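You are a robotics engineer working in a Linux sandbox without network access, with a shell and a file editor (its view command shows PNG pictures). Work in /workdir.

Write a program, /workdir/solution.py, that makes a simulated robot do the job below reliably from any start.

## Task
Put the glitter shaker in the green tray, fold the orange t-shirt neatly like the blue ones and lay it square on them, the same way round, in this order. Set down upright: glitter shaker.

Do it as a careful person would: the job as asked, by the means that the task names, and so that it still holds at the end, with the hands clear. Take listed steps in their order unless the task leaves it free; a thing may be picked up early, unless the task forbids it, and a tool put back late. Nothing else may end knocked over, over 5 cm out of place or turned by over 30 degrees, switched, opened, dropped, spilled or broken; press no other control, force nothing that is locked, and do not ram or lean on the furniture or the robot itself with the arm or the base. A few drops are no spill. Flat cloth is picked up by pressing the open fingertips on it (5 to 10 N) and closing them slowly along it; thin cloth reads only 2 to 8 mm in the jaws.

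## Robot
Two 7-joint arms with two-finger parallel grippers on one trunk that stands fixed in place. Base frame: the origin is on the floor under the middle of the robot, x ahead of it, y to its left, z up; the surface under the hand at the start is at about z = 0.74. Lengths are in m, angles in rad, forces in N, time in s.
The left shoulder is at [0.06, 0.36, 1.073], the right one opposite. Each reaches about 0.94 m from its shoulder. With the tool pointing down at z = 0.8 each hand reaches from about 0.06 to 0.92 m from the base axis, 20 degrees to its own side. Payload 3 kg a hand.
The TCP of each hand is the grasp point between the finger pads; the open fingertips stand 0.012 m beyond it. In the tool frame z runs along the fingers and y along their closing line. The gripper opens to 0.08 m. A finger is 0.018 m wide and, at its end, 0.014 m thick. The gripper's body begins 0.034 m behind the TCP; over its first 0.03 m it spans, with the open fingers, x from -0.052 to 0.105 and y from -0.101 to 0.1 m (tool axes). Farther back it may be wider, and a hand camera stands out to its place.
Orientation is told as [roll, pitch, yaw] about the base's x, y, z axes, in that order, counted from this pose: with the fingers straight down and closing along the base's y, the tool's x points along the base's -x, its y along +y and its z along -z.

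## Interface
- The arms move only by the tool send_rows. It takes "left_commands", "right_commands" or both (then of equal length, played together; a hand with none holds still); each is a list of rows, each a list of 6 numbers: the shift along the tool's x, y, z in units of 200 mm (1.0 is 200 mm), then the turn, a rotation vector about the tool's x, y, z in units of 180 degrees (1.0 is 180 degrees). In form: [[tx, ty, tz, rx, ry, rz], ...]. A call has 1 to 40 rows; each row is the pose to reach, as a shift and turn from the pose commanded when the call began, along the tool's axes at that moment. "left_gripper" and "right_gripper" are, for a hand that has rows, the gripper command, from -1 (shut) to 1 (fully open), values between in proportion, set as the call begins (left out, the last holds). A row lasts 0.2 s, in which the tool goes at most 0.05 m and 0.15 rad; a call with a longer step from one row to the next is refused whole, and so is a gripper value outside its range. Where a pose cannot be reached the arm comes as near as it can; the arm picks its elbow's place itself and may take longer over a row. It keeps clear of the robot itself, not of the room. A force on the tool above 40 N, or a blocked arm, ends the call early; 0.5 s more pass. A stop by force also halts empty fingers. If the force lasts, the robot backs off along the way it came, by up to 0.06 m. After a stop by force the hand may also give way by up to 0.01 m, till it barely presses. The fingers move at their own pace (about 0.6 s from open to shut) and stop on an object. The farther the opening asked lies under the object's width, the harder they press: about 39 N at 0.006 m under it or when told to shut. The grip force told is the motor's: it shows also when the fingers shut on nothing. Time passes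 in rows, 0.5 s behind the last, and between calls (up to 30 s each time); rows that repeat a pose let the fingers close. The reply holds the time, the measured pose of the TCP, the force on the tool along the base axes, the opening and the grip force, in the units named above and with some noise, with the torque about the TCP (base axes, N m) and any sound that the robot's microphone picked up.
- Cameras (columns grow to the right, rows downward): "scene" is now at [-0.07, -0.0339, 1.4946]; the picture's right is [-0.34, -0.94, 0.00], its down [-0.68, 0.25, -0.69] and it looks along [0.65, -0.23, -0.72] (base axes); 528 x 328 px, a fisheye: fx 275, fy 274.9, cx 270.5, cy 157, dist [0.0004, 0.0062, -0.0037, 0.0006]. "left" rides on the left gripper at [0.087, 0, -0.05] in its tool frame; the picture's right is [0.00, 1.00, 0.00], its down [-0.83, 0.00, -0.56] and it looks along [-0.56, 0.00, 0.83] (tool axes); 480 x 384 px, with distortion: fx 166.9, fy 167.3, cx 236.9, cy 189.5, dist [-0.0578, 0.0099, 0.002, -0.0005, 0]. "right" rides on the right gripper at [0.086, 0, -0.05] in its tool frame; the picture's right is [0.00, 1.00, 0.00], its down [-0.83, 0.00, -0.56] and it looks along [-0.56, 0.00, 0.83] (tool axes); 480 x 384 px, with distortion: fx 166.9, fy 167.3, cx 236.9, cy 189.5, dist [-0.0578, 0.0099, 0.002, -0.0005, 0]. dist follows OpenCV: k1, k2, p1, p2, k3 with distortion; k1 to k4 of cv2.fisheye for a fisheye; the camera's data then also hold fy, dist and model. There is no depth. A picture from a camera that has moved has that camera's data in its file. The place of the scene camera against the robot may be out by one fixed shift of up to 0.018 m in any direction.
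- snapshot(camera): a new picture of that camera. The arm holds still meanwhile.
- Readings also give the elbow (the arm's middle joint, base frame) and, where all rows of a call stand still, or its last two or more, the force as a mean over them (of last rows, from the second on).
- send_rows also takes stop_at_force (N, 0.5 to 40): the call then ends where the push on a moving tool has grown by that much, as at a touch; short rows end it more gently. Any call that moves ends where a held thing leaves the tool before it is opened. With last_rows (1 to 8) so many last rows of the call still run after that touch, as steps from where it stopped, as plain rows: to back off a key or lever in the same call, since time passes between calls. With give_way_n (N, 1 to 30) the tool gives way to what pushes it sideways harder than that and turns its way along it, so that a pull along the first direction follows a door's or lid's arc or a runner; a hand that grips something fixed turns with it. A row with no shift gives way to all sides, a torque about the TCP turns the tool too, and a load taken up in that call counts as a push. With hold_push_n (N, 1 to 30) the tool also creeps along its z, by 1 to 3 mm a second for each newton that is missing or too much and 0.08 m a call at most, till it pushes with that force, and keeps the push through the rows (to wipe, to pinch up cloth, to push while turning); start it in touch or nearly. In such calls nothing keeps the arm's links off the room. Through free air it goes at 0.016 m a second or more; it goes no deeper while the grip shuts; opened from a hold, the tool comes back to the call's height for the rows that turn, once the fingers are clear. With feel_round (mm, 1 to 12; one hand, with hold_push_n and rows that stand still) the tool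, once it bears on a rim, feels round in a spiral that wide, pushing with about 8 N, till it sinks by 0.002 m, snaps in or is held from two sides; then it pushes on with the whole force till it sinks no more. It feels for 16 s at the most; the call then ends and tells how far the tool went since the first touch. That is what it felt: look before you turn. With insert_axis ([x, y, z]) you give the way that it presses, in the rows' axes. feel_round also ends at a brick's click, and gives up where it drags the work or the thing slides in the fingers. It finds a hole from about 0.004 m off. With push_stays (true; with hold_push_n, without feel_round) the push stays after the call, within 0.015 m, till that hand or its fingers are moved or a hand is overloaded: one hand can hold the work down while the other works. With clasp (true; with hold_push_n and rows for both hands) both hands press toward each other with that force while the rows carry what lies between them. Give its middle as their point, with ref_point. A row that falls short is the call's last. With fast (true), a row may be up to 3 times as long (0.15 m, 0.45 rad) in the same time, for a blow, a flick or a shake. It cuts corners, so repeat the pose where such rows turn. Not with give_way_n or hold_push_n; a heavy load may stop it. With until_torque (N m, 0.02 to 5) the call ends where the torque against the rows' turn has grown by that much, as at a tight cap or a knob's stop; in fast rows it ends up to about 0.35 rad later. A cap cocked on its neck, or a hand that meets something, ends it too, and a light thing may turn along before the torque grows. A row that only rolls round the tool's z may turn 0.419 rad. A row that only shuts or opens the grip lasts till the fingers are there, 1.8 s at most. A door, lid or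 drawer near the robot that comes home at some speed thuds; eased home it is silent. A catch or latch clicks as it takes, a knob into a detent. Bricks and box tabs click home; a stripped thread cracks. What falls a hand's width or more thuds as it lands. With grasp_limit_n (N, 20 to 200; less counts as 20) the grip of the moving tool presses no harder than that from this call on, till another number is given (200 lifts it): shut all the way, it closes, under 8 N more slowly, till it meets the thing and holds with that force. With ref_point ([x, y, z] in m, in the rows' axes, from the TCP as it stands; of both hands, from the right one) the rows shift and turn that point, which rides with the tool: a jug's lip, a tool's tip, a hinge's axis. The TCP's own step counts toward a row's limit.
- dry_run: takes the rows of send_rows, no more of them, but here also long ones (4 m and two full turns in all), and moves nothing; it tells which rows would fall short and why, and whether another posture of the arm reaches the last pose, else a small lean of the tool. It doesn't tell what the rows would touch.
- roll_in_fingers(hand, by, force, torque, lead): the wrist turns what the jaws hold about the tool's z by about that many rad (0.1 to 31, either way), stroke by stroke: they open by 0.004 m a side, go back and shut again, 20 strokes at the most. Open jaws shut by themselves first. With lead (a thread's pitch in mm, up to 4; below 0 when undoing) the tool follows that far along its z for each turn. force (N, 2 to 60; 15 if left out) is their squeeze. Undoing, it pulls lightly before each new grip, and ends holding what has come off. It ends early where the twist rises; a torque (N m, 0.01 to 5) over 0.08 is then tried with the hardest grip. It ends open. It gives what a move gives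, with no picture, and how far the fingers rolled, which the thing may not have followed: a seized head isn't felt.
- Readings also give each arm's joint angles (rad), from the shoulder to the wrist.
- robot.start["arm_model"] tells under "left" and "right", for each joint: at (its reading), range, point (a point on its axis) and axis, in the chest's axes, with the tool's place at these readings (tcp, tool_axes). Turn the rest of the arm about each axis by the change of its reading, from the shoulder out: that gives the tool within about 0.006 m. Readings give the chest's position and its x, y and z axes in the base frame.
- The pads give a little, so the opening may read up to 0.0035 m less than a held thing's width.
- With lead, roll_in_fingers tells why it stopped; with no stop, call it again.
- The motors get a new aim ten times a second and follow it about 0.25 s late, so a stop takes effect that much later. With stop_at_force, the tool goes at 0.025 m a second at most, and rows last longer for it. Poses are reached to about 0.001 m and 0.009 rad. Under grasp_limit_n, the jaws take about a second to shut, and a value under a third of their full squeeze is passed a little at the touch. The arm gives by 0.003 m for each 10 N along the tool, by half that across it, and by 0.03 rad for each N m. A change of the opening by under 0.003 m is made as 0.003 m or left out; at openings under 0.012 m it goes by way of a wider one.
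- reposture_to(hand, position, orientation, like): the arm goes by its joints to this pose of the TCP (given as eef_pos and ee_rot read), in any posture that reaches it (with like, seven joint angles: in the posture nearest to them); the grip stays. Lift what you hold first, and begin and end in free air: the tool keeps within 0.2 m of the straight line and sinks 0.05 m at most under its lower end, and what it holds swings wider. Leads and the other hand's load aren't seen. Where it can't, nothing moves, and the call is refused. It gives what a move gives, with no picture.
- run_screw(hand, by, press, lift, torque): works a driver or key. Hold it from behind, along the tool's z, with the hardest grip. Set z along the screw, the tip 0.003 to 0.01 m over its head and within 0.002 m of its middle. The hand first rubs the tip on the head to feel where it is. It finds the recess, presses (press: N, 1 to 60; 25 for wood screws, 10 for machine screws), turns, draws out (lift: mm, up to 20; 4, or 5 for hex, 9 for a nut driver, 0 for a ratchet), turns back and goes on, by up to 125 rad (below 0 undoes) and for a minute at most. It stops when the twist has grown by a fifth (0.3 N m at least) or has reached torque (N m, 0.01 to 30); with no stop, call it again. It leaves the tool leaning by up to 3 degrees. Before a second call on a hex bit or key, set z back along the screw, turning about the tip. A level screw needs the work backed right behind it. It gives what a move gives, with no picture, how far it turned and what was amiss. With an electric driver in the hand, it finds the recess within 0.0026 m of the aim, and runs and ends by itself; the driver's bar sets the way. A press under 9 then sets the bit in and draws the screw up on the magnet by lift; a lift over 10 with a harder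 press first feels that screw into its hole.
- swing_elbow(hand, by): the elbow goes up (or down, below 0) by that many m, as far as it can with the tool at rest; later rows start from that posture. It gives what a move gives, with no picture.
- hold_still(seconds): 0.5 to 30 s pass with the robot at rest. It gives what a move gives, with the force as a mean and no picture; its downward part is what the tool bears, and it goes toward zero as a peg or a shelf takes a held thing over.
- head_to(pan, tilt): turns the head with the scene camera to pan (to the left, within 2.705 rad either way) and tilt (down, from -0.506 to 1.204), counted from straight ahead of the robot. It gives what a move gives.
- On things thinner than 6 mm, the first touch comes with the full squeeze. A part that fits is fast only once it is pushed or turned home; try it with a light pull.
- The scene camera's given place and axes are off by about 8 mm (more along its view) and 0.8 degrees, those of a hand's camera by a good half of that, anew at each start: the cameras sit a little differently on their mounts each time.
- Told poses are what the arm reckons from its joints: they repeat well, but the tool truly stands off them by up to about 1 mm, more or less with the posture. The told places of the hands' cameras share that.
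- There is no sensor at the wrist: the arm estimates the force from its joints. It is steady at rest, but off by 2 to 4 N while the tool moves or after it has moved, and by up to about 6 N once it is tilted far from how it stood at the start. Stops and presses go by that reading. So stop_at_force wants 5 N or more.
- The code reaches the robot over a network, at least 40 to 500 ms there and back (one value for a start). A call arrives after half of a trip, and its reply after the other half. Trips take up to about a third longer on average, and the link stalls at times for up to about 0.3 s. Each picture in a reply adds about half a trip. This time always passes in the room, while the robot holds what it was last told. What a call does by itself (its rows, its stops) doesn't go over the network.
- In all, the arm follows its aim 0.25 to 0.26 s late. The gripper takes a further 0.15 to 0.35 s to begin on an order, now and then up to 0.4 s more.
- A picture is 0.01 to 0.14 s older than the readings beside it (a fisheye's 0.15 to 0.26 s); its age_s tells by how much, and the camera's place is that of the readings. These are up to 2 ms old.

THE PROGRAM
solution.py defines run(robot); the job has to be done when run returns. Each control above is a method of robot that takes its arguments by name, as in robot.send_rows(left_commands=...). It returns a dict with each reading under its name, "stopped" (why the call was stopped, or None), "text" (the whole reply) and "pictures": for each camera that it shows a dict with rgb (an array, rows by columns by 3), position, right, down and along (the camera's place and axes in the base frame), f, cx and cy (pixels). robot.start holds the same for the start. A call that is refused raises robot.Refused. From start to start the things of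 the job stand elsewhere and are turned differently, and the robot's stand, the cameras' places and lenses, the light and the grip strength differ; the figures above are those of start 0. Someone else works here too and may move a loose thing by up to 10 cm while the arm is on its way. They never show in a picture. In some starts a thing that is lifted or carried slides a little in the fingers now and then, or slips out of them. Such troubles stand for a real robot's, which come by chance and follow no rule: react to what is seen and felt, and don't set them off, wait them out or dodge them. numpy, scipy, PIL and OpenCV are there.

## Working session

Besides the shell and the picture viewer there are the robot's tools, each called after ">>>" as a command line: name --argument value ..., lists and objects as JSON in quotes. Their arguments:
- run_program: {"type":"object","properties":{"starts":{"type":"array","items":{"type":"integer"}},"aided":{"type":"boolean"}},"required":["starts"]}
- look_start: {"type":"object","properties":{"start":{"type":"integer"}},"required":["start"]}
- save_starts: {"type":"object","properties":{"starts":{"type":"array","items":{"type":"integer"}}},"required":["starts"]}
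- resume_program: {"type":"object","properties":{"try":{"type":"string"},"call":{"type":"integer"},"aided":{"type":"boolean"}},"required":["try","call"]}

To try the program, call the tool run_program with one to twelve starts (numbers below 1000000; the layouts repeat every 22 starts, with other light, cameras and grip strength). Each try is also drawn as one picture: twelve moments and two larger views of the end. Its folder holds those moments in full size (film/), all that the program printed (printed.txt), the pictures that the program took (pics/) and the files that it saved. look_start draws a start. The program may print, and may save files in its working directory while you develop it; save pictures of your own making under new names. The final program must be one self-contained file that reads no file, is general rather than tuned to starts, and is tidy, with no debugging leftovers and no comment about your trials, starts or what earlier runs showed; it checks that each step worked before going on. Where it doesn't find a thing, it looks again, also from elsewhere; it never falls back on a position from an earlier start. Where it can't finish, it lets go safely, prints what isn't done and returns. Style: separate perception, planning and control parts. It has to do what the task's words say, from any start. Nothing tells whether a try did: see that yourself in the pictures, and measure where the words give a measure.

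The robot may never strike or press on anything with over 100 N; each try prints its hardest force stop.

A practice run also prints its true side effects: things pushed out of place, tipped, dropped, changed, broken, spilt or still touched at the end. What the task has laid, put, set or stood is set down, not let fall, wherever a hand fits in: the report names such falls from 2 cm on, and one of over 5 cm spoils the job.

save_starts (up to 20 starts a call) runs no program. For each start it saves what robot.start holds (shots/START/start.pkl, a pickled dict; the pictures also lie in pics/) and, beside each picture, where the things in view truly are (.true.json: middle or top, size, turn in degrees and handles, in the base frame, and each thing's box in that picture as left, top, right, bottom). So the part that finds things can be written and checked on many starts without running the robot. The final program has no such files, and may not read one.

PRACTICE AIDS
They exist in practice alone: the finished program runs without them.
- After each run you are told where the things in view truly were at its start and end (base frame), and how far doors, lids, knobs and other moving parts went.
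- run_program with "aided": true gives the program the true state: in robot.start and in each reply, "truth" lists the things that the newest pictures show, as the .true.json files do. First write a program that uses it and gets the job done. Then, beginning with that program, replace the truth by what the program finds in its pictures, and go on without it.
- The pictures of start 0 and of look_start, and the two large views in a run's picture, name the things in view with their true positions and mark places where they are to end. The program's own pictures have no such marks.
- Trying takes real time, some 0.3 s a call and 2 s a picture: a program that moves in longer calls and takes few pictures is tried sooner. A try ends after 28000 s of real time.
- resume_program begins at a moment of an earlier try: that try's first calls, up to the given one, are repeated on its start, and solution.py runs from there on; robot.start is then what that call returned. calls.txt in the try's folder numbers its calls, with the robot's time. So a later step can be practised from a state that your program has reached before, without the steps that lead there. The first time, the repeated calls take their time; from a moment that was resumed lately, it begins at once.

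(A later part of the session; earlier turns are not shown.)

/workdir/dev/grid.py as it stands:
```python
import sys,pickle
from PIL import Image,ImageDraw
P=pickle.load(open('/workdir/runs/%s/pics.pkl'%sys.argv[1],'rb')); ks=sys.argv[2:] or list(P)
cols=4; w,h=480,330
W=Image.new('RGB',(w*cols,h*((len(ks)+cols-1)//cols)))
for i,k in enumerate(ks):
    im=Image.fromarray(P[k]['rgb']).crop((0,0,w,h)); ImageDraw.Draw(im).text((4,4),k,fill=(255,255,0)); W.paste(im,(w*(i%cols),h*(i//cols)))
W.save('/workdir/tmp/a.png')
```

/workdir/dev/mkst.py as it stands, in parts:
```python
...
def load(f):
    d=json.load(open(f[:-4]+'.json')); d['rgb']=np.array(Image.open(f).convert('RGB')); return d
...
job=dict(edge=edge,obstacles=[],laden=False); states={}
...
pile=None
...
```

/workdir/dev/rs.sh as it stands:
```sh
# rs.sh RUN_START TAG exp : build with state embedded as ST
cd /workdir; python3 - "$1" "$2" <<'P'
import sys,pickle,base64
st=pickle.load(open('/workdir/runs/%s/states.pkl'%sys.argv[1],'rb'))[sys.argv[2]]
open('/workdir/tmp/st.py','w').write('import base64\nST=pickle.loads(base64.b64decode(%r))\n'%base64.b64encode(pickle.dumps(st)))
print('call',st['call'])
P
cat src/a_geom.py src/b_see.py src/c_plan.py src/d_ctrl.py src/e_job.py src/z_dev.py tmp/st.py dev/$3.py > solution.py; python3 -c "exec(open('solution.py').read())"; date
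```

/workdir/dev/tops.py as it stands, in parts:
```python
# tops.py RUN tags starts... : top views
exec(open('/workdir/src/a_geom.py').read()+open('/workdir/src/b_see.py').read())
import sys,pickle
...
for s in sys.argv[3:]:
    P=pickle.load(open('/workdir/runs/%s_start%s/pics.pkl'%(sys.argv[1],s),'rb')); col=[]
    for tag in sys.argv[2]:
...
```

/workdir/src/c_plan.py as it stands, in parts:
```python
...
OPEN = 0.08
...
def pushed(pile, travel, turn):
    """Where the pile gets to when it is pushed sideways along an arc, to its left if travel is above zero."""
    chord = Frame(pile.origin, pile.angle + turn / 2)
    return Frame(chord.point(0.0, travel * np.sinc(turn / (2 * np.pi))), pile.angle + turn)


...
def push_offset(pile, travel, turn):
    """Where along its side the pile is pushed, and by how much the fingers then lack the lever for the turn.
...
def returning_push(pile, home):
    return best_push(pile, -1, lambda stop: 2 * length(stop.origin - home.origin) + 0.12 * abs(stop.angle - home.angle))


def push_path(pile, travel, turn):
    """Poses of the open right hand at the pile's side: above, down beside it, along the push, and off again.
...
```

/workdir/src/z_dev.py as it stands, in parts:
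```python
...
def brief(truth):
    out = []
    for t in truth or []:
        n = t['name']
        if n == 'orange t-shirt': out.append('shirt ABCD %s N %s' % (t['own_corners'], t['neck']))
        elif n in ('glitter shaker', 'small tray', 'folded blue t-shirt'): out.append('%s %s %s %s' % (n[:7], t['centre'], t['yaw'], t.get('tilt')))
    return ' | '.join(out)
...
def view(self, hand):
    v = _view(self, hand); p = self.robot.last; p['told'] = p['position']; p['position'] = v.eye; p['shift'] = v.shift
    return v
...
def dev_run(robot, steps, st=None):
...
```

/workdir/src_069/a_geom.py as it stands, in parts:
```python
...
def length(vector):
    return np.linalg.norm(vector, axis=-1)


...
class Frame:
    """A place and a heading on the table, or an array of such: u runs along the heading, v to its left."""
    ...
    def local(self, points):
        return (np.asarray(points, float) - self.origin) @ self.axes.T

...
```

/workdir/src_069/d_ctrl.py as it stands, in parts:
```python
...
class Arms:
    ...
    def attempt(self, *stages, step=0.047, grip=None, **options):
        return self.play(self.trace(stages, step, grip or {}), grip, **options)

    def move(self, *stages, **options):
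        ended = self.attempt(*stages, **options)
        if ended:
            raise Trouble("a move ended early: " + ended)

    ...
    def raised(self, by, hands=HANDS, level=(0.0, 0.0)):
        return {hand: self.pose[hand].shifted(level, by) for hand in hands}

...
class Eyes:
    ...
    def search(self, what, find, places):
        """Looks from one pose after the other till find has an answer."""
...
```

View /workdir/tmp/b.png

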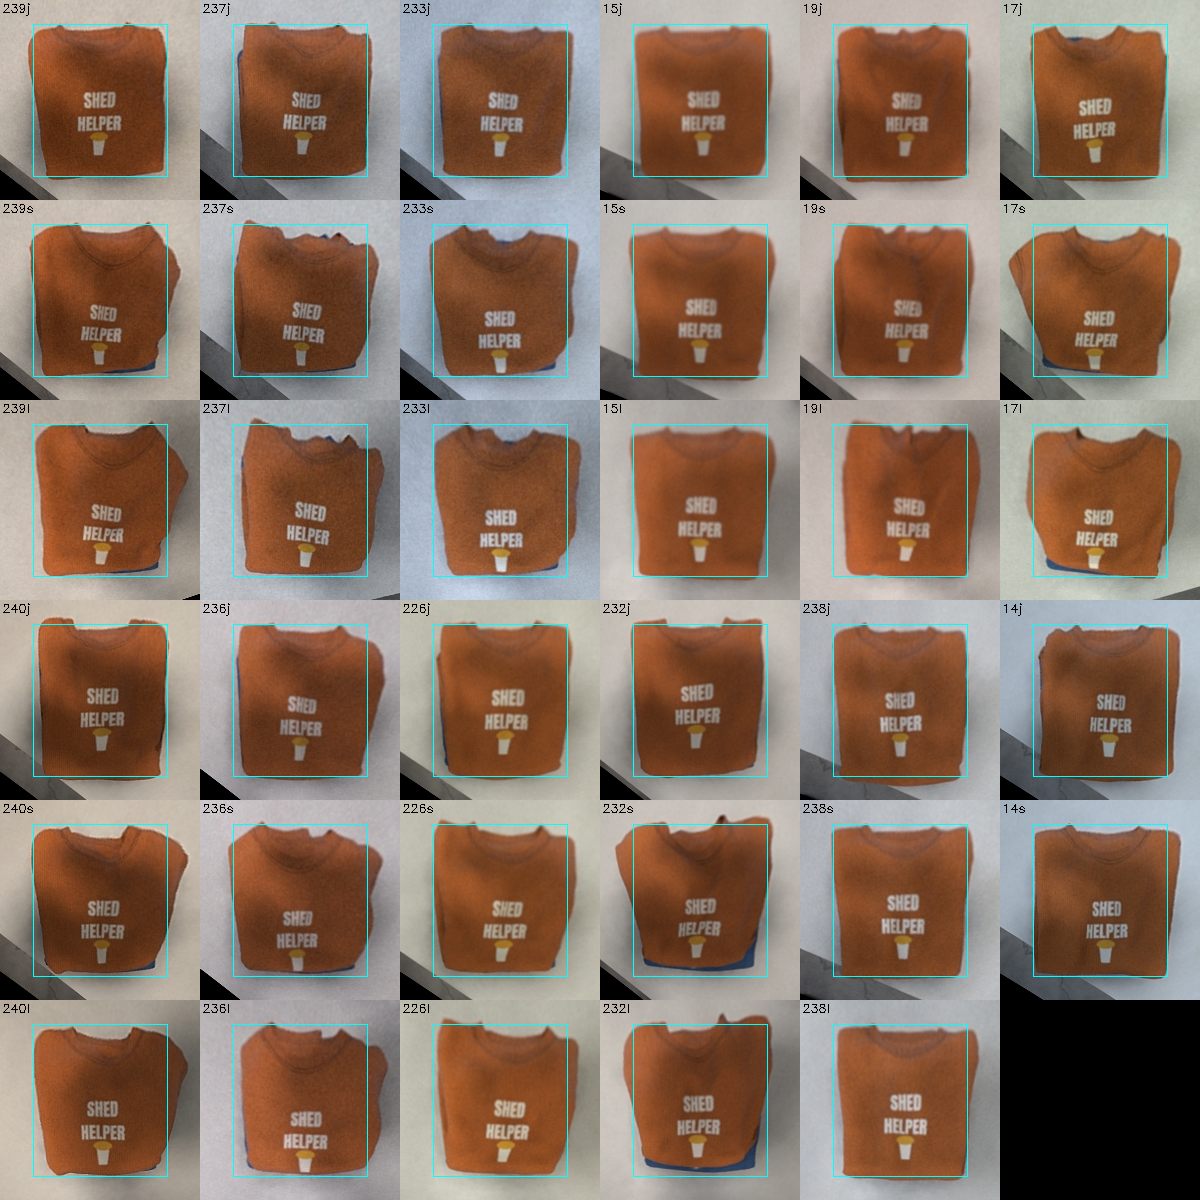

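```bash
cd /workdir; cp src_069/c_plan.py src/c_plan.py; grep -A14 '== k' runs/072_start14/log.txt | cut -c1-170;  grep -A14 '== k' runs/072_start19/log.txt | cut -c1-170; python3 dev/mkst.py 069_start237; cat > dev/t22.py <<'E'
def rel(job):
    job.eyes.view('right')
    T = job.arms.robot.last['things'] or []
    blue = sorted([t for t in T if 'blue' in t['name']], key=lambda t: -t['centre'][2])
    if not blue: return
    P = Frame(blue[0]['centre'], np.radians(blue[0]['yaw'] + 90))
    for t in T:
        if 'orange' in t['name']: print('rel', blue[0]['centre'], blue[0]['yaw'], blue[0].get('tilt'), 'mid', (1000 * P.local(t['centre'][:2])).round().tolist(), 'neck', (1000 * P.local(t['neck'][:2])).round().tolist(), 'tcp', (1000 * P.local(job.arms.reading['right_eef_pos'][:2])).round().tolist())
def back(job):
    arms = job.arms
    rel(job)
    travel, turn = returning_push(job.pile, job.pile_home)
    print('note', travel, turn, push_offset(job.pile, travel, turn))
    above, beside, along = push_path(job.pile, travel, turn)
    arms.move(*above, grip={"right": OPEN}); rel(job)
    arms.attempt(beside, step=0.01, stop_at_force=8); rel(job)
    for k in (0, 1, 3, 5, 7):
        arms.attempt(*along[k:(k + 2 if k else 1)], step=0.015, stop_at_force=18); rel(job)
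    job.pile = pushed(job.pile, travel, turn)
    back = -np.sign(travel) * 0.025 * job.pile.axes[1]
    arms.move(arms.raised(0.003, ["right"], back)); rel(job)
    arms.move(arms.raised(0.12, ["right"])); rel(job)
def run(robot):
    dev_run(robot, [('k', back), ('l', top_view)], ST)
E
bash dev/rs.sh 069_start237 k t22
```

```text
== k call 134 real 1233
  135 t293 n1 l[0.5799, 0.4006, 1.0199] F[0.1, -0.8, -0.6] w0.0798
  136 t298 n19 r[0.627, -0.0581, 0.8176] F[3.3, -2.1, -2.9] w0.08
  137 t301 n6 r[0.6271, -0.0581, 0.7578] F[2.2, -0.7, -1.4] w0.08
  138 t305 n27 r[0.6758, -0.1199, 0.758] F[3.1, -0.5, -1.9] w0.08
  >> stopped in row 7 (right hand): the force on the tool changed by as much as was asked; the commanded pose now lies on the row's line, as far along as the tool got
  139 t306 n4 r[0.6617, -0.0989, 0.878] F[2.4, -1.4, -1.9] w0.08
  140 t310 n17 r[0.6396, -0.1933, 1.0296] F[0.3, 1.2, -2.0] w0.08
  141 PIC k0r glitter [0.675, 0.335, 0.77] 88.0 0 | shirt ABCD [[0.787, -0.163, 0.791], [0.815, -0.244, 0.792], [0.745, -0.207, 0.804], [0.728, -0.178, 0.798]] N [0.812, 
  142 t311 n1 l[0.5801, 0.4002, 1.0199] F[0.1, -0.9, -0.2] w0.0798
  143 t316 n18 r[0.656, -0.1091, 0.8165] F[0.2, -2.6, -0.8] w0.08
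  144 t319 n6 r[0.6554, -0.1082, 0.757] F[3.0, -1.3, -1.1] w0.08
  145 t321 n27 r[0.6709, -0.1454, 0.7598] F[3.3, -1.1, -2.5] w0.08
  >> stopped in row 5 (right hand): the force on the tool changed by as much as was asked; the commanded pose now lies on the row's line, as far along as the tool got
  146 t322 n4 r[0.6621, -0.1215, 0.8796] F[2.4, -1.6, -1.9] w0.08
== k call 143 real 1353
  144 t323 n1 l[0.5796, 0.3988, 1.0199] F[1.1, 0.5, -0.4] w0.0796
  145 t327 n20 r[0.6247, -0.0758, 0.8177] F[0.3, 1.0, 2.2] w0.0796
  146 t330 n6 r[0.625, -0.0752, 0.7577] F[0.0, 0.9, 0.4] w0.0796
  147 t346 n27 r[0.8059, -0.3814, 0.7601] F[-1.3, 2.1, -0.9] w0.0796
  148 t347 n4 r[0.814, -0.3579, 0.879] F[-1.3, 0.5, 0.5] w0.0796
  149 t350 n11 r[0.6865, -0.4813, 1.0304] F[0.3, 0.0, 0.6] w0.0796
  150 PIC k0r glitter [0.767, 0.348, 0.77] 158.0 0 | shirt ABCD [[0.816, -0.492, 0.789], [0.81, -0.558, 0.793], [0.775, -0.497, 0.792], [0.792, -0.472, 0.797]] N [0.832, 
== l call 150 real 1500
  151 t351 n2 l[0.5799, 0.3986, 1.02] F[0.2, 0.8, -0.9] w0.0796 r[0.704, -0.4901, 1.0205] F[0.3, -1.0, 2.2] w0.0796
  152 PIC l0r glitter [0.767, 0.348, 0.77] 158.0 0 | shirt ABCD [[0.816, -0.492, 0.789], [0.81, -0.558, 0.793], [0.775, -0.497, 0.792], [0.792, -0.472, 0.797]] N [0.832, 
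bundle [[-116, 81], [-121, -101], [103, -115], [114, 75]] neck [110, -14] top 0.825 home [-2, 6] 3
== m call 152 real 1501
  153 t353 n4 l[0.7077, 0.3457, 0.9711] F[0.0, -0.1, -1.7] w0.0796
  154 PIC m0l glitter [0.767, 0.348, 0.77] 158.0 0 | shirt ABCD [[0.816, -0.492, 0.789], [0.81, -0.558, 0.793], [0.775, -0.497, 0.792], [0.792, -0.472, 0.797]] N [0.832, 
g 80
h 91
i 94
i 100
k 113
call 113
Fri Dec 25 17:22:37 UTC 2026
```

>>> resume_program --try "069_start237" --call 113 --aided true

```text
start 237: the program ran to its end; ended at 306 s after 21 calls; force stops 0; side effects: none; picture: runs/073_start237/film.png
truly, at the start (base frame, m): glitter shaker middle [0.695, -0.235, 0.766], turned 15.0 degrees; green tray top [0.652, 0.351, 0.744], turned -92.0 degrees; orange t-shirt middle [0.754, 0.089, 0.75], its own corners (two of the hem, then the upper outer ends) [[0.694, 0.186, 0.767], [0.672, 0.146, 0.742], [0.761, 0.274, 0.758], [0.714, -0.18, 0.741]], the middle of its top edge [0.72, 0.01, 0.772], 42% lying open; small tray middle [0.652, 0.351, 0.752], turned -92.0 degrees; folded blue t-shirt middle [0.757, -0.425, 0.771], turned -104.0 degrees; folded blue t-shirt middle [0.764, -0.438, 0.75], turned -106.0 degrees
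truly, at the end (base frame, m): glitter shaker middle [0.649, 0.352, 0.77], turned -13.0 degrees; green tray top [0.652, 0.351, 0.744], turned -92.0 degrees; orange t-shirt middle [0.738, -0.427, 0.795], its own corners (two of the hem, then the upper outer ends) [[0.839, -0.43, 0.791], [0.794, -0.512, 0.797], [0.793, -0.46, 0.801], [0.801, -0.428, 0.793]], the middle of its top edge [0.848, -0.464, 0.783], 28% lying open; folded blue t-shirt middle [0.75, -0.422, 0.771], turned -105.0 degrees; folded blue t-shirt middle [0.757, -0.433, 0.75], turned -108.0 degrees; small tray middle [0.652, 0.351, 0.752], turned -92.0 degrees; glue bottle middle [1.06, -0.6, 0.827], turned -75.0 degrees
DONE
```

```bash
cd /workdir; grep -vE 'PIC' runs/073_start237/log.txt | cut -c1-170; python3 dev/grid.py 073_start237
```

```text
== k call 0 real 690
rel [0.703, -0.207, 0.771] -52.0 0 mid [-10.0, 0.0] neck [106.0, -0.0] tcp [-38.0, 29.0]
note -0.23500000000000004 -0.9165000000000001 (np.float64(0.035), np.float64(0.0))
  2 t280 n19 r[0.6396, -0.0715, 0.8159] F[0.0, -1.4, -0.3] w0.0798
rel [0.703, -0.207, 0.771] -52.0 0 mid [-10.0, 0.0] neck [106.0, -0.0] tcp [33.0, 146.0]
  4 t283 n6 r[0.6394, -0.0713, 0.756] F[1.2, -0.8, 0.6] w0.0798
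rel [0.703, -0.207, 0.771] -52.0 0 mid [-10.0, 0.0] neck [106.0, -0.0] tcp [33.0, 146.0]
  6 t285 n3 r[0.6581, -0.0952, 0.7558] F[0.6, -0.1, 0.4] w0.0798
rel [0.703, -0.207, 0.771] -52.0 0 mid [-10.0, 0.0] neck [106.0, -0.0] tcp [33.0, 116.0]
  8 t289 n6 r[0.7163, -0.1372, 0.7558] F[0.1, -0.2, 0.6] w0.0798
rel [0.731, -0.252, 0.771] -66.0 0 mid [-9.0, -1.0] neck [107.0, -3.0] tcp [33.0, 111.0]
  10 t293 n6 r[0.7634, -0.1915, 0.7558] F[-0.1, 0.2, 1.1] w0.0798
rel [0.75, -0.307, 0.771] -79.0 0 mid [-10.0, -4.0] neck [107.0, -6.0] tcp [35.0, 111.0]
  12 t296 n6 r[0.7967, -0.2549, 0.756] F[1.5, 0.8, -0.1] w0.0798
rel [0.756, -0.365, 0.771] -92.0 0 mid [-10.0, -5.0] neck [106.0, -9.0] tcp [37.0, 111.0]
  14 t300 n6 r[0.8152, -0.3244, 0.7573] F[0.7, 0.3, 0.3] w0.0798
rel [0.75, -0.422, 0.771] -105.0 0 mid [-10.0, -8.0] neck [106.0, -15.0] tcp [38.0, 111.0]
  16 t301 n1 r[0.821, -0.3011, 0.7606] F[1.1, -1.5, -1.3] w0.0798
rel [0.75, -0.422, 0.771] -105.0 0 mid [-10.0, -8.0] neck [106.0, -15.0] tcp [37.0, 135.0]
  18 t303 n3 r[0.8216, -0.3004, 0.8799] F[0.1, -1.2, -0.5] w0.0798
rel [0.75, -0.422, 0.771] -105.0 0 mid [-10.0, -8.0] neck [106.0, -15.0] tcp [38.0, 136.0]
== l call 19 real 805
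  20 t306 n12 l[0.5806, 0.3992, 1.0197] F[0.1, -1.5, 1.0] w0.0801 r[0.7335, -0.4292, 1.0194] F[1.0, -0.7, -0.6] w0.0798
bundle [[-112, 91], [-120, -94], [87, -126], [112, 94]] neck [106, -15] top 0.819 home [-6, 5] 0
DONE real 808
```

View /workdir/tmp/a.png

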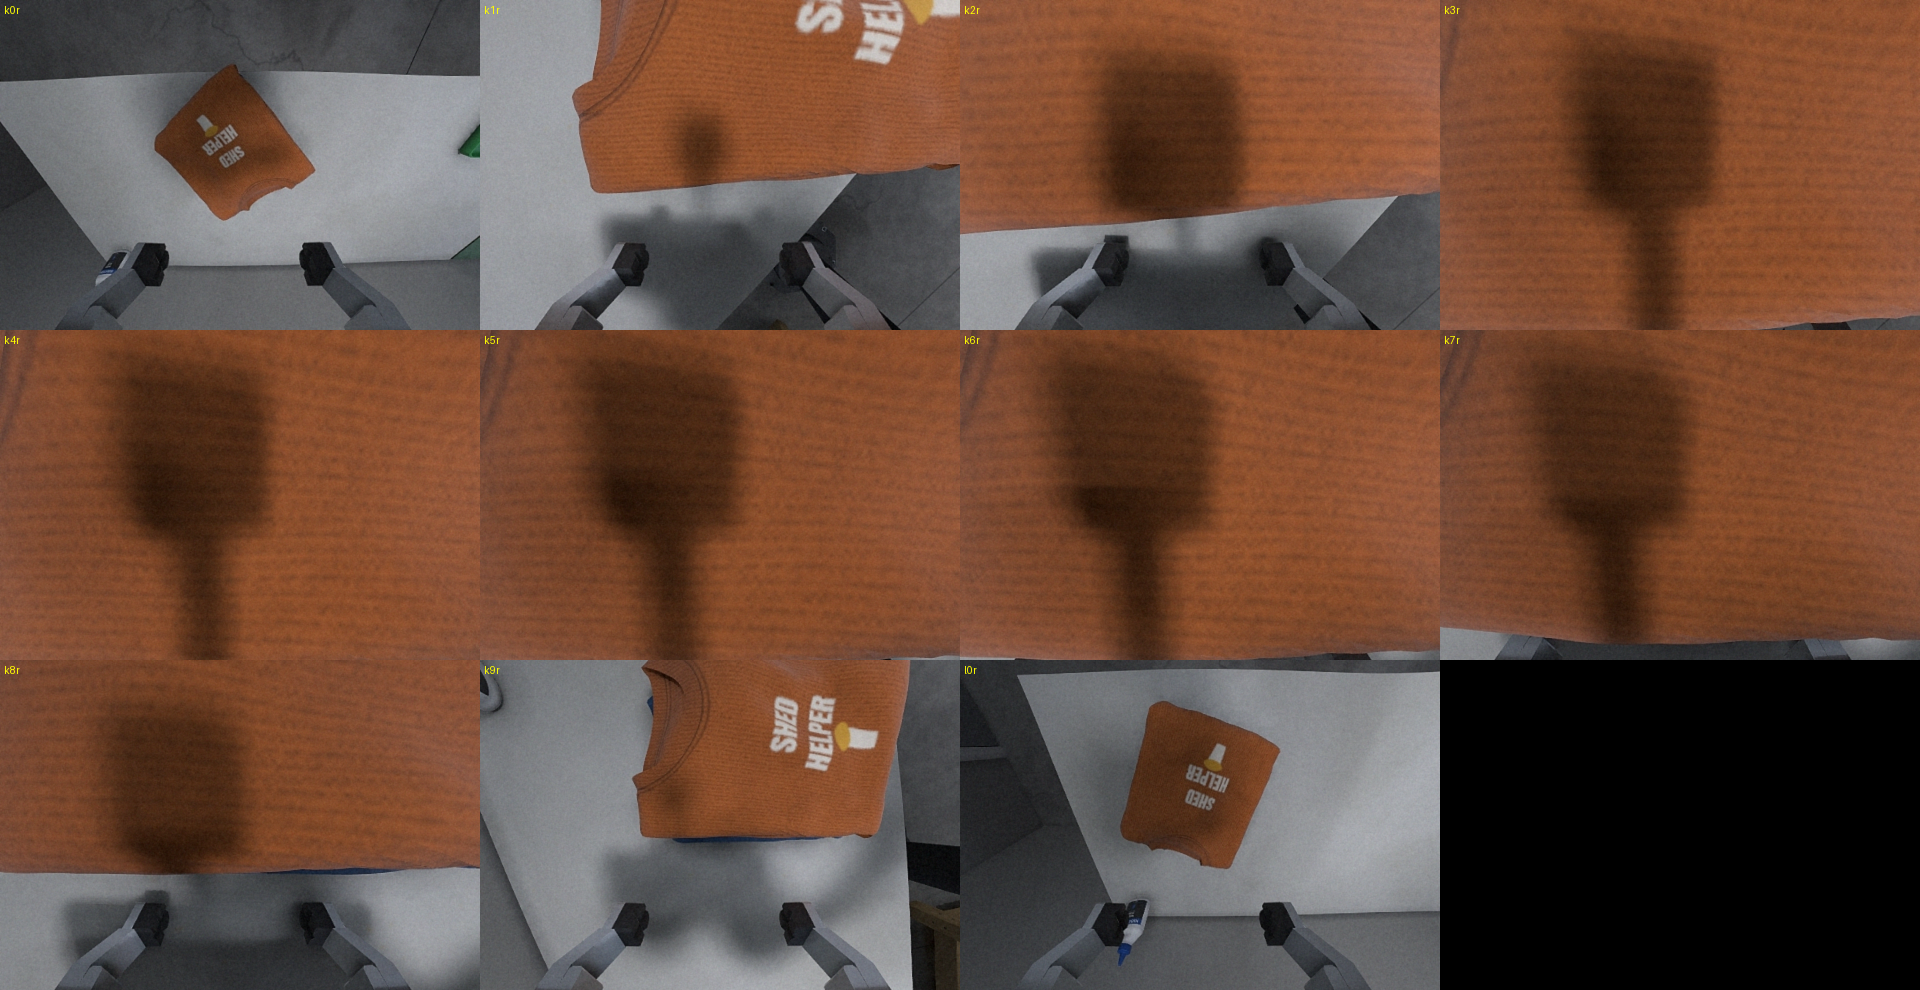

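```bash
cd /workdir; for s in 17 19 16 20; do grep -A6 '== k' runs/060_start$s/log.txt | cut -c1-120; done; for s in 12 21 7; do grep -A6 '== k' runs/068_start$s/log.txt | cut -c1-120; done; grep -A22 'def push_path' src_055/c_plan.py; grep -A22 'def push_path' src_063/c_plan.py; grep -A14 'def push_pile' src_063/e_job.py
```

```text
== k call 117 real 2660
  118 t300 n19 r[0.6732, -0.0408, 0.8178] F[0.1, 1.2, -0.1] w0.0798
  119 t303 n6 r[0.6728, -0.0413, 0.758] F[0.2, 0.5, 1.0] w0.0798
  120 t316 n27 r[0.8188, -0.3219, 0.7578] F[-1.1, 0.8, 0.8] w0.0798
  121 t318 n4 r[0.8236, -0.2969, 0.8771] F[-0.8, 1.4, -1.0] w0.0798
  122 t321 n11 r[0.7024, -0.4291, 1.0298] F[0.7, 1.7, -1.0] w0.0798
  123 PIC k0r glitter [0.647, 0.351, 0.77] -14.0 0 | shirt ABCD [[0.864, -0.405, 0.788], [0.848, -0.496, 0.788], [0.823,
== k call 117 real 2254
  118 t272 n19 r[0.6623, -0.0801, 0.8174] F[-0.6, 0.2, -1.0] w0.0801
  119 t275 n6 r[0.6628, -0.0802, 0.7572] F[-1.2, -1.3, 0.3] w0.0801
  120 t289 n27 r[0.8121, -0.3827, 0.7579] F[-1.7, 1.2, 0.2] w0.0801
  121 t290 n4 r[0.8187, -0.3592, 0.8769] F[-0.2, 0.3, 0.0] w0.0801
  122 t294 n11 r[0.6848, -0.4833, 1.0306] F[-1.2, -0.1, -0.3] w0.0801
  123 PIC k0r glitter [0.767, 0.348, 0.77] 158.0 0 | shirt ABCD [[0.844, -0.485, 0.791], [0.822, -0.571, 0.791], [0.765,
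== k call 114 real 2248
  115 t258 n19 r[0.67, -0.0755, 0.8161] F[0.5, 0.2, -0.5] w0.08
  116 t261 n6 r[0.67, -0.0751, 0.7571] F[0.8, 0.3, -0.8] w0.08
  117 t272 n21 r[0.8308, -0.2843, 0.7611] F[0.7, 0.6, -0.2] w0.08
  118 t274 n4 r[0.8344, -0.2592, 0.8811] F[0.6, -0.2, -1.4] w0.08
  119 t277 n11 r[0.7278, -0.3937, 1.0303] F[0.1, -1.1, 0.1] w0.08
  120 PIC k0r glitter [0.788, 0.425, 0.77] 52.0 0 | shirt ABCD [[0.868, -0.399, 0.792], [0.848, -0.49, 0.789], [0.816, -
== k call 116 real 2216
  117 t273 n18 r[0.625, -0.1168, 0.8158] F[-1.0, 1.2, -2.1] w0.0796
  118 t276 n6 r[0.6255, -0.117, 0.7563] F[-0.1, -0.2, 0.2] w0.0796
  119 t291 n26 r[0.7716, -0.4246, 0.7563] F[-1.9, 1.1, -0.8] w0.0796
  120 t293 n4 r[0.7772, -0.3992, 0.8763] F[0.4, 0.0, -0.7] w0.0796
  121 t296 n11 r[0.6534, -0.527, 1.0292] F[0.2, 0.0, -1.4] w0.0796
  122 PIC k0r glitter [0.757, 0.287, 0.77] 129.0 0 | shirt ABCD [[0.793, -0.524, 0.79], [0.778, -0.591, 0.789], [0.756, 
== k call 127 real 1241
  128 t315 n1 l[0.5793, 0.3995, 1.02] F[0.7, -1.6, 0.6] w0.0796
  129 t320 n19 r[0.6699, -0.0872, 0.817] F[1.9, 0.1, 0.7] w0.0799
  130 t323 n6 r[0.67, -0.0877, 0.7571] F[-0.6, 0.5, 0.3] w0.0799
  131 t335 n27 r[0.831, -0.295, 0.7631] F[-0.3, 1.2, -0.6] w0.0799
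  132 t337 n4 r[0.8375, -0.2704, 0.8827] F[-0.5, 0.4, 1.2] w0.0799
  133 t340 n11 r[0.7342, -0.4031, 1.03] F[0.3, 1.4, 0.9] w0.0799
== k call 132 real 1280
  133 t311 n1 l[0.5798, 0.4008, 1.0197] F[0.4, 0.0, 0.5] w0.0796
  134 t316 n20 r[0.6672, -0.1106, 0.8184] F[1.2, 0.5, 1.2] w0.08
  135 t319 n6 r[0.6671, -0.1108, 0.7589] F[1.7, -0.6, 1.2] w0.08
  136 t330 n19 r[0.8323, -0.3036, 0.7646] F[0.7, 2.1, 0.0] w0.08
  137 t333 n4 r[0.8387, -0.2802, 0.8834] F[0.3, 0.5, 0.4] w0.08
  138 t336 n11 r[0.7431, -0.4154, 1.0306] F[0.5, 1.3, 0.2] w0.08
== k call 135 real 1324
  136 t356 n1 l[0.5809, 0.403, 1.0196] F[-0.9, -1.6, 1.9] w0.0801
  137 t361 n19 r[0.6244, -0.0769, 0.8163] F[-1.2, 0.1, 1.2] w0.0796
  138 t364 n6 r[0.6242, -0.0768, 0.7563] F[-1.5, -1.4, 0.8] w0.0796
  139 t376 n19 r[0.775, -0.2739, 0.7555] F[-0.1, 1.4, -0.4] w0.0796
  140 t377 n4 r[0.7802, -0.2496, 0.8762] F[0.4, -0.3, -1.5] w0.0796
  141 t381 n11 r[0.6695, -0.3819, 1.0293] F[-0.5, -0.1, -0.1] w0.0796
def push_path(pile, travel, turn):
    """Poses of the open right hand at the pile's side: above, down beside it, along the push, and off again.

    On the way back the hand leans away from the pile, to stay clear of the shirt on top.
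    The fingertips keep low, where they do not ride up the rounded side.
    """
    offset = push_offset(pile, travel, turn)[0]
    tilt, low = (0.0, 0.005) if travel > 0 else (0.45, 0.001)

    def hand(share, off=0.0, up=0.0):
        now = pushed(pile, share * travel, share * turn)
        point = pushing_point(now, travel, offset, off)
        lean = lean_for("right", at(point, TABLE + 0.02), given=-tilt * now.axes[1])
        return {"right": touching("right", point, now.angle + QUARTER, OPEN, lean, TABLE + low + up)}
    return ([hand(0.0, 0.03, 0.12), hand(0.0, 0.03, 0.06)], hand(0.0, 0.03),
            [hand(share) for share in np.linspace(0, 1, 9)])


def lay_folded(waist, pile):
    """From the pinch at the waist up until both halves hang, then onto the pile: far end first, fold last."""
    splay, apart, _, extra = WAIST
    def over(u, z, share=1.0, **more):
        return dict(pair(pile, u, PILE_TOP + z, splay + share * extra, apart), **more)
def push_path(pile, travel, turn):
    """Poses of the open right hand at the pile's side: above, down beside it, along the push, and off again.

    On the way back the hand leans away from the pile, to stay clear of the shirt on top.
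    The fingertips keep low, where they do not ride up the rounded side.
    """
    offset = push_offset(pile, travel, turn)[0]
    tilt, low = (0.0, 0.002) if travel > 0 else (0.45, 0.001)

    def hand(share, off=0.0, up=0.0):
        now = pushed(pile, share * travel, share * turn)
        point = pushing_point(now, travel, offset, off)
        lean = lean_for("right", at(point, TABLE + 0.02), given=-tilt * now.axes[1])
        return {"right": touching("right", point, now.angle + QUARTER, OPEN, lean, TABLE + low + up)}
    return ([hand(0.0, 0.03, 0.12), hand(0.0, 0.03, 0.06)], hand(0.0, 0.03),
            [hand(share) for share in np.linspace(0, 1, 9)])


def lay_folded(waist, pile):
    """From the pinch at the waist up until both halves hang, then onto the pile: far end first, fold last."""
    def hands(frame, u, z, **more):
        return dict(pair(frame, u, z, *WAIST_PAIR), **more)

    def push_pile(self, travel, turn):
        """Slides the pile along an arc with the side of the open fingers, and looks where it got to."""
        arms = self.arms
        above, beside, along = push_path(self.pile, travel, turn)
        arms.move(*above, grip={"right": OPEN})
        if not arms.attempt(beside, step=0.01, stop_at_force=8):
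            if not arms.attempt(*along, step=0.015, stop_at_force=18):
                self.pile = pushed(self.pile, travel, turn)
        back = -np.sign(travel) * 0.025 * self.pile.axes[1]
        arms.move(arms.raised(0.003, ["right"], back), arms.raised(0.12, ["right"], back))
        self.see_pile()

    def fetch_pile(self):
        self.arms.move({"left": PARKED["left"]})
        self.pile = self.pile_home = self.see_over_pile("the pile", find_pile, PARKED["right"].place[:2] + [0.11, 0.0])
```

```bash
cd /workdir; cat > tmp/q.py <<'E'
exec(open('/workdir/src/a_geom.py').read())
import pickle,glob,sys
def rel(p):
    T=p['things']; blue=sorted([t for t in T if 'blue' in t['name']],key=lambda t:-t['centre'][2]); t=p['truth']
    P=Frame(blue[0]['centre'],np.radians(blue[0]['yaw']+90))
    return P,P.local(np.array(t['own_corners']+[t['neck'],t['centre']])[:,:2])*1000,t['top_z']
for d in sorted(glob.glob('runs/060*')+glob.glob('runs/068*')+glob.glob('runs/072*')+glob.glob('runs/073*')):
    P=pickle.load(open(d+'/pics.pkl','rb'))
    try:
        a=[k for k in P if k[0] in 'js' and 'truth' in P[k]] or ['k0r']; b=[k for k in P if k[0]=='l'][-1]
        F0,q0,z=rel(P[a[-1]]); F1,q1,_=rel(P[b])
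    except Exception as e: continue
    print('%-9s top %.3f turn %3.0f travel %3.0f  A B C D N M:'%(d[5:].replace('start',''),z,np.degrees(F1.angle-F0.angle),1000*length(F1.origin-F0.origin)),' '.join('(%3.0f %3.0f)'%tuple(x) for x in q1-q0), 'M0 (%3.0f %3.0f)'%tuple(q0[-1]))
E
python3 tmp/q.py
```

```text
060_12    top 0.813 turn -42 travel 245  A B C D N M: (  1  -3) (  0  -2) (  0  -2) (  1  -3) (  0  -3) (  0  -2) M0 (  5   3)
060_13    top 0.815 turn -43 travel 263  A B C D N M: (  2  -4) ( -0  -3) (  0  -3) (  2  -3) (  1  -4) (  1  -1) M0 (  5   4)
060_14    top 0.818 turn -38 travel 282  A B C D N M: (  2  -4) (  1  -4) (  0  -4) ( -0  -4) (  1  -3) (  1  -3) M0 (  5  -9)
060_15    top 0.814 turn -11 travel 279  A B C D N M: (  0  -0) ( -0   1) ( -1   0) (  0  -0) ( -0  -1) (  1  -1) M0 ( 10  -9)
060_16    top 0.814 turn -49 travel 180  A B C D N M: ( -1 -13) ( -4 -13) ( -4 -12) ( -2 -12) ( -1 -13) ( -2  -9) M0 (  6  -2)
060_17    top 0.815 turn -43 travel 230  A B C D N M: (  1  -3) ( -0  -3) (  0  -3) ( -0  -3) (  0  -2) (  0  -2) M0 (  5  -1)
060_18    top 0.811 turn -33 travel 221  A B C D N M: (  1  -7) ( -2  -6) ( -0  -6) (  1  -6) (  0  -7) (  1  -3) M0 (  3   6)
060_19    top 0.818 turn -48 travel 248  A B C D N M: (  1  -0) (  2  -1) (  2  -1) ( -0  -0) (  2   1) (  2  -1) M0 (  4  -3)
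060_20    top 0.818 turn -44 travel 257  A B C D N M: (  1  -2) (  0  -3) (  0  -3) (  1  -2) (  0  -1) (  1  -2) M0 (  2   3)
060_21    top 0.816 turn -43 travel 219  A B C D N M: (  1  -3) ( -1  -3) ( -0  -3) (  1  -3) ( -1  -2) ( -0  -1) M0 ( 16   2)
060_3     top 0.816 turn -45 travel 268  A B C D N M: (  2  -5) (  0  -6) (  0  -6) (  2  -5) (  1  -6) (  2  -3) M0 (  6   2)
060_5     top 0.817 turn -44 travel 233  A B C D N M: (  1  -2) ( -0  -2) ( -0  -2) (  1  -2) (  1  -1) (  0  -1) M0 (  3   7)Traceback (most recent call last):
  File "/workdir/tmp/q.py", line 8, in <module>
    P=pickle.load(open(d+'/pics.pkl','rb'))
                  ~~~~^^^^^^^^^^^^^^^^^^^^
FileNotFoundError: [Errno 2] No such file or directory: 'runs/068_start1/pics.pkl'
```

```bash
cd /workdir; sed -i "s#^    P=pickle.load(open(d+'/pics.pkl','rb'))#    try: P=pickle.load(open(d+'/pics.pkl','rb'))\n    except Exception: continue#" tmp/q.py; python3 tmp/q.py | tail -n +13; diff <(grep -A14 'def push_offset' src_055/c_plan.py) <(grep -A14 'def push_offset' src/c_plan.py); grep -n 'PILE_DRAG\|SHARPEST' src_055/c_plan.py src_063/c_plan.py | head
```

```text
068_12    top 0.822 turn -55 travel 188  A B C D N M: ( -1 -14) ( -3 -15) ( -0 -13) (  0 -14) ( -1 -15) ( -1 -11) M0 (  1   2)
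068_13    top 0.818 turn -51 travel 238  A B C D N M: (  2  -9) ( -1  -8) ( -1  -7) (  2  -7) (  1  -8) (  1  -5) M0 ( -4   2)
068_14    top 0.822 turn -53 travel 251  A B C D N M: ( -2  -9) ( -2  -8) ( -1  -7) ( -1  -8) (  0  -8) ( -2  -6) M0 (-10  -2)
068_21    top 0.823 turn -55 travel 181  A B C D N M: ( -2 -14) ( -4 -15) ( -1 -13) ( -0 -12) ( -2 -14) ( -3 -11) M0 ( -2   2)
068_7     top 0.821 turn -49 travel 162  A B C D N M: (  2  -6) (  1  -7) ( -0  -6) ( -0  -6) (  1  -6) (  1  -5) M0 ( -3  -0)
072_15    top 0.816 turn -10 travel 301  A B C D N M: (  1  -2) (  1  -1) (  0  -2) (  1  -2) (  1  -2) (  0  -1) M0 ( -7  -1)
072_17    top 0.825 turn -56 travel 227  A B C D N M: (  1  -8) ( -1  -7) ( -2  -6) (  4  -4) (  0  -7) (  0  -5) M0 (  3   2)
072_19    top 0.825 turn -58 travel 270  A B C D N M: ( -2 -12) ( -3 -14) ( -2 -11) ( -1 -12) ( -3 -13) ( -1 -10) M0 ( -2  -1)
072_226   top 0.820 turn -33 travel 230  A B C D N M: ( -1 -12) ( -5 -10) ( -4 -10) ( -3 -10) ( -3 -11) ( -3  -8) M0 (  3  -3)
072_232   top 0.839 turn -34 travel 264  A B C D N M: (  1  -4) (  0  -5) (  1  -4) (  2  -3) (  3  -2) (  1  -3) M0 ( 15   8)
072_233   top 0.823 turn -47 travel 286  A B C D N M: ( -2  -9) ( -2  -8) ( -3  -8) ( -2  -8) ( -1  -8) ( -3  -7) M0 (  1  -5)
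072_236   top 0.820 turn -48 travel 204  A B C D N M: ( -5 -20) ( -4 -17) ( -4 -18) ( -3 -17) ( -3 -19) ( -3 -17) M0 (  2  -8)
072_237   top 0.828 turn -51 travel 225  A B C D N M: ( -6 -17) ( -6 -17) ( -6 -16) ( -3 -16) ( -4 -18) ( -4 -13) M0 (  1  -4)
072_238   top 0.819 turn -20 travel 253  A B C D N M: ( -1 -10) ( -3  -9) ( -2  -9) ( -1  -7) ( -1  -9) ( -2  -6) M0 ( -4  -2)
072_239   top 0.816 turn -59 travel 264  A B C D N M: ( -1 -10) ( -2  -9) ( -3  -8) ( -3 -10) ( -3  -9) ( -3  -8) M0 (  4  -1)
072_240   top 0.822 turn -48 travel 277  A B C D N M: ( -3 -10) ( -4 -11) ( -5 -10) ( -3  -9) ( -2  -9) ( -4  -8) M0 (  0  -8)
073_237   top 0.819 turn -53 travel 220  A B C D N M: (  1 -13) ( -3 -13) ( -0 -12) (  0 -10) ( -1 -15) ( -0  -8) M0 (-10   0)
2c2,5
<     """Where along its side the pile is pushed, and by how much the fingers then lack the lever for the turn."""
---
>     """Where along its side the pile is pushed, and by how much the fingers then lack the lever for the turn.
> 
>     The place is kept near enough for both fingertips to stay low.
>     """
5,13c8,11
<     farthest = max(reach("right", pushing_point(station, travel, 0.0)) for station in stations)
<     offset = np.clip(min(wanted, UPRIGHT_REACH + 0.015 - farthest), -0.05, 0.05)
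<     return offset, max(abs(wanted - offset) - 0.035, 0.0)
< 
< 
< def best_push(pile, travels, cost):
<     pushes = [(travel, turn) for travel in travels for turn in np.arange(-1.2, 1.21, 0.03)]
<     pushes = sorted(pushes, key=lambda push: cost(pushed(pile, *push), *push))
<     return min(pushes[:400], key=lambda push: cost(pushed(pile, *push), *push) + 2 * push_offset(pile, *push)[1])
---
>     farthest = np.max([reach("right", pushing_point(station, travel, 0.0)) for station in stations], 0)
>     room = UPRIGHT_REACH + np.where(travel > 0, 0.02, -0.015) - farthest
>     offset = np.clip(np.minimum(wanted, room), -0.05, 0.035)
>     return offset, np.maximum(abs(wanted - offset) - FINGER_LEVER, 0.0) + np.maximum(offset - room, 0.0)
15a14,15
> def push_choices(pile, travels, bends):
>     """Travels and turns of a fan of pushes, with the effort of each."""
src_055/c_plan.py:22:PILE_DRAG, LAY_FROM = 0.016, 0.11
src_055/c_plan.py:273:    wanted = PILE_DRAG * turn / travel
src_063/c_plan.py:25:LAY_FROM, PILE_DRAG = 0.11, 0.016
src_063/c_plan.py:293:    wanted = PILE_DRAG * turn / travel
```

```bash
cd /workdir; python3 - <<'E'
s=open('dev/t22.py').read()
a=s.index('def back(job)'); 
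s=s[:a]+'''def back(job):
    arms = job.arms
    travel, turn = returning_push(job.pile, job.pile_home)
    above, beside, along = push_path(job.pile, travel, turn)
    arms.move(*above, grip={"right": OPEN})
    arms.attempt(beside, step=0.01, stop_at_force=8)
    arms.attempt(*along, **OPT)
    job.pile = pushed(job.pile, travel, turn)
    back = -np.sign(travel) * 0.025 * job.pile.axes[1]
    arms.move(arms.raised(0.003, ["right"], back), arms.raised(0.12, ["right"], back))
def run(robot):
    dev_run(robot, [('k', back), ('l', top_view)], ST)
    print([l for l in open('log.txt') if l.startswith('bundle')])
OPT = dict(step=0.01)
'''
open('dev/t23.py','w').write(s)
E
bash dev/rs.sh 069_start237 k t23
```

```text
call 113
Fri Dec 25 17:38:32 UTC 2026
```

>>> resume_program --try "069_start237" --call 113 --aided true

```text
start 237: the program ran to its end; ended at 295 s after 6 calls; force stops 0; side effects: none; picture: runs/074_start237/film.png
truly, at the start (base frame, m): glitter shaker middle [0.695, -0.235, 0.766], turned 15.0 degrees; green tray top [0.652, 0.351, 0.744], turned -92.0 degrees; orange t-shirt middle [0.754, 0.089, 0.75], its own corners (two of the hem, then the upper outer ends) [[0.694, 0.186, 0.767], [0.672, 0.146, 0.742], [0.761, 0.274, 0.758], [0.714, -0.18, 0.741]], the middle of its top edge [0.72, 0.01, 0.772], 42% lying open; small tray middle [0.652, 0.351, 0.752], turned -92.0 degrees; folded blue t-shirt middle [0.757, -0.425, 0.771], turned -104.0 degrees; folded blue t-shirt middle [0.764, -0.438, 0.75], turned -106.0 degrees
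truly, at the end (base frame, m): glitter shaker middle [0.649, 0.352, 0.77], turned -13.0 degrees; green tray top [0.652, 0.351, 0.744], turned -92.0 degrees; orange t-shirt middle [0.736, -0.426, 0.795], its own corners (two of the hem, then the upper outer ends) [[0.838, -0.428, 0.791], [0.793, -0.51, 0.797], [0.791, -0.458, 0.801], [0.799, -0.427, 0.793]], the middle of its top edge [0.847, -0.462, 0.783], 28% lying open; folded blue t-shirt middle [0.749, -0.423, 0.771], turned -106.0 degrees; folded blue t-shirt middle [0.756, -0.433, 0.75], turned -108.0 degrees; small tray middle [0.652, 0.351, 0.752], turned -92.0 degrees; glue bottle middle [1.06, -0.6, 0.827], turned -75.0 degrees
DONE
['bundle [[-115, 91], [-120, -94], [88, -122], [110, 98]] neck [105, -10] top 0.819 home [-7, 4] -1\n']
```

```bash
cd /workdir; sed -i 's/^OPT = .*/OPT = dict(step=0.022)/' dev/t23.py; bash dev/rs.sh 069_start237 k t23
```

```text
call 113
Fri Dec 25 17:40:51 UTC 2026
```

>>> resume_program --try "069_start237" --call 113 --aided true

```text
start 237: the program ran to its end; ended at 292 s after 6 calls; force stops 0; side effects: none; picture: runs/075_start237/film.png
truly, at the start (base frame, m): glitter shaker middle [0.695, -0.235, 0.766], turned 15.0 degrees; green tray top [0.652, 0.351, 0.744], turned -92.0 degrees; orange t-shirt middle [0.754, 0.089, 0.75], its own corners (two of the hem, then the upper outer ends) [[0.694, 0.186, 0.767], [0.672, 0.146, 0.742], [0.761, 0.274, 0.758], [0.714, -0.18, 0.741]], the middle of its top edge [0.72, 0.01, 0.772], 42% lying open; small tray middle [0.652, 0.351, 0.752], turned -92.0 degrees; folded blue t-shirt middle [0.757, -0.425, 0.771], turned -104.0 degrees; folded blue t-shirt middle [0.764, -0.438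, 0.75], turned -106.0 degrees
truly, at the end (base frame, m): glitter shaker middle [0.649, 0.352, 0.77], turned -13.0 degrees; green tray top [0.652, 0.351, 0.744], turned -92.0 degrees; orange t-shirt middle [0.732, -0.421, 0.795], its own corners (two of the hem, then the upper outer ends) [[0.834, -0.421, 0.791], [0.79, -0.504, 0.796], [0.788, -0.452, 0.801], [0.795, -0.421, 0.792]], the middle of its top edge [0.844, -0.455, 0.783], 28% lying open; folded blue t-shirt middle [0.743, -0.42, 0.771], turned -106.0 degrees; folded blue t-shirt middle [0.75, -0.431, 0.75], turned -108.0 degrees; small tray middle [0.652, 0.351, 0.752], turned -92.0 degrees; glue bottle middle [1.06, -0.6, 0.827], turned -75.0 degrees
DONE
['bundle [[-116, 92], [-116, -94], [92, -118], [110, 103]] neck [107, -6] top 0.819 home [-13, 7] -1\n']
```

```bash
cd /workdir; cat > tmp/q2.py <<'E'
import glob,re,sys
for d in sorted(sum([glob.glob('runs/%s*'%r) for r in sys.argv[1:]],[])):
    try: L=open(d+'/log.txt').read()
    except Exception: continue
    def widths(tag):
        m=re.search(r'== %s call.*?(?=\n== |\Z)'%tag,L,re.S)
        if not m: return None
        w=[(float(a),float(b)) for a,b in re.findall(r'l\[.*?w([\d.]+) r\[.*?w([\d.]+)',m.group(0))]
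        w=[x for x in w if max(x)<0.0115]
        return '%.1f %.1f'%(w[1][0]*1000,w[1][1]*1000) if len(w)>1 else None
    b=re.findall(r'^bundle (\[\[.*?\]\]) neck (\[.*?\])',L,re.M)
    s=''
    if b:
        c=eval(b[0][0]); far=sorted([p for p in c if p[0]>0],key=lambda p:-p[1]); n=eval(b[0][1])[1]
        s='shoulders from neck L %d R %d  width %d  (L %d R %d)'%(far[0][1]-n,n-far[-1][1],far[0][1]-far[-1][1],far[0][1],far[-1][1])
    print('%-9s'%d[5:].replace('start',''),'shoulder pinch',widths('g'),' waist pinch',widths('i'),' ',s)
E
python3 tmp/q2.py 060 068 071 072
```

```text
060_12    shoulder pinch 3.7 4.6  waist pinch 6.6 7.7   shoulders from neck L 97 R 116  width 213  (L 123 R -90)
060_13    shoulder pinch 4.1 6.7  waist pinch 6.3 5.2   shoulders from neck L 95 R 124  width 219  (L 108 R -111)
060_14    shoulder pinch 3.4 4.0  waist pinch 6.5 5.0   shoulders from neck L 88 R 127  width 215  (L 89 R -126)
060_15    shoulder pinch 3.4 3.9  waist pinch 7.2 3.1   shoulders from neck L 99 R 155  width 254  (L 117 R -137)
060_16    shoulder pinch 4.2 4.0  waist pinch 5.9 7.6   shoulders from neck L 97 R 115  width 212  (L 113 R -99)
060_17    shoulder pinch 4.6 3.8  waist pinch 7.3 6.6   shoulders from neck L 105 R 120  width 225  (L 108 R -117)
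060_18    shoulder pinch 5.1 4.2  waist pinch 5.9 7.3   shoulders from neck L 92 R 123  width 215  (L 114 R -101)
060_19    shoulder pinch 4.7 4.2  waist pinch 5.7 6.5   shoulders from neck L 102 R 110  width 212  (L 98 R -114)
060_20    shoulder pinch 4.9 6.3  waist pinch 6.1 6.3   shoulders from neck L 99 R 107  width 206  (L 107 R -99)
060_21    shoulder pinch 3.5 3.5  waist pinch 4.3 3.5   shoulders from neck L 100 R 127  width 227  (L 116 R -111)
060_3     shoulder pinch 6.2 3.1  waist pinch 4.3 7.4   shoulders from neck L 110 R 112  width 222  (L 118 R -104)
060_5     shoulder pinch 7.7 4.0  waist pinch 6.5 8.1   shoulders from neck L 100 R 120  width 220  (L 114 R -106)
068_10    shoulder pinch 5.3 3.4  waist pinch None   
068_12    shoulder pinch 6.6 4.4  waist pinch 6.6 6.2   shoulders from neck L 102 R 112  width 214  (L 99 R -115)
068_13    shoulder pinch 5.9 4.4  waist pinch 7.8 6.7   shoulders from neck L 98 R 103  width 201  (L 109 R -92)
068_14    shoulder pinch 3.5 3.5  waist pinch 6.5 6.8   shoulders from neck L 93 R 104  width 197  (L 96 R -101)
068_21    shoulder pinch 4.3 4.3  waist pinch 4.3 6.6   shoulders from neck L 94 R 96  width 190  (L 82 R -108)
068_7     shoulder pinch 3.9 4.7  waist pinch 6.5 6.5   shoulders from neck L 116 R 109  width 225  (L 116 R -109)
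071_239   shoulder pinch None  waist pinch 5.1 4.8   
072_14    shoulder pinch 4.1 3.8  waist pinch 7.2 4.2   shoulders from neck L 100 R 105  width 205  (L 86 R -119)
072_15    shoulder pinch 4.7 4.0  waist pinch 6.9 5.5   shoulders from neck L 101 R 110  width 211  (L 103 R -108)
072_17    shoulder pinch 3.2 3.5  waist pinch 4.2 7.3   shoulders from neck L 85 R 110  width 195  (L 107 R -88)
072_19    shoulder pinch 3.9 3.4  waist pinch 6.0 7.3   shoulders from neck L 99 R 99  width 198  (L 98 R -100)
072_226   shoulder pinch 4.0 5.3  waist pinch 4.6 7.2   shoulders from neck L 98 R 97  width 195  (L 91 R -104)
072_232   shoulder pinch 7.7 3.8  waist pinch 6.1 7.0   shoulders from neck L 100 R 99  width 199  (L 107 R -92)
072_233   shoulder pinch 4.3 4.3  waist pinch 7.0 6.2   shoulders from neck L 98 R 107  width 205  (L 95 R -110)
072_236   shoulder pinch 3.7 4.3  waist pinch 6.7 4.7   shoulders from neck L 100 R 110  width 210  (L 92 R -118)
072_237   shoulder pinch 3.9 3.6  waist pinch 5.7 6.9   shoulders from neck L 95 R 100  width 195  (L 88 R -107)
072_238   shoulder pinch 4.8 4.1  waist pinch 7.0 6.3   shoulders from neck L 98 R 108  width 206  (L 104 R -102)
072_239   shoulder pinch 4.5 4.2  waist pinch 7.0 5.8   shoulders from neck L 99 R 98  width 197  (L 109 R -88)
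072_240   shoulder pinch 4.8 4.2  waist pinch 7.8 5.4   shoulders from neck L 92 R 100  width 192  (L 93 R -99)
```

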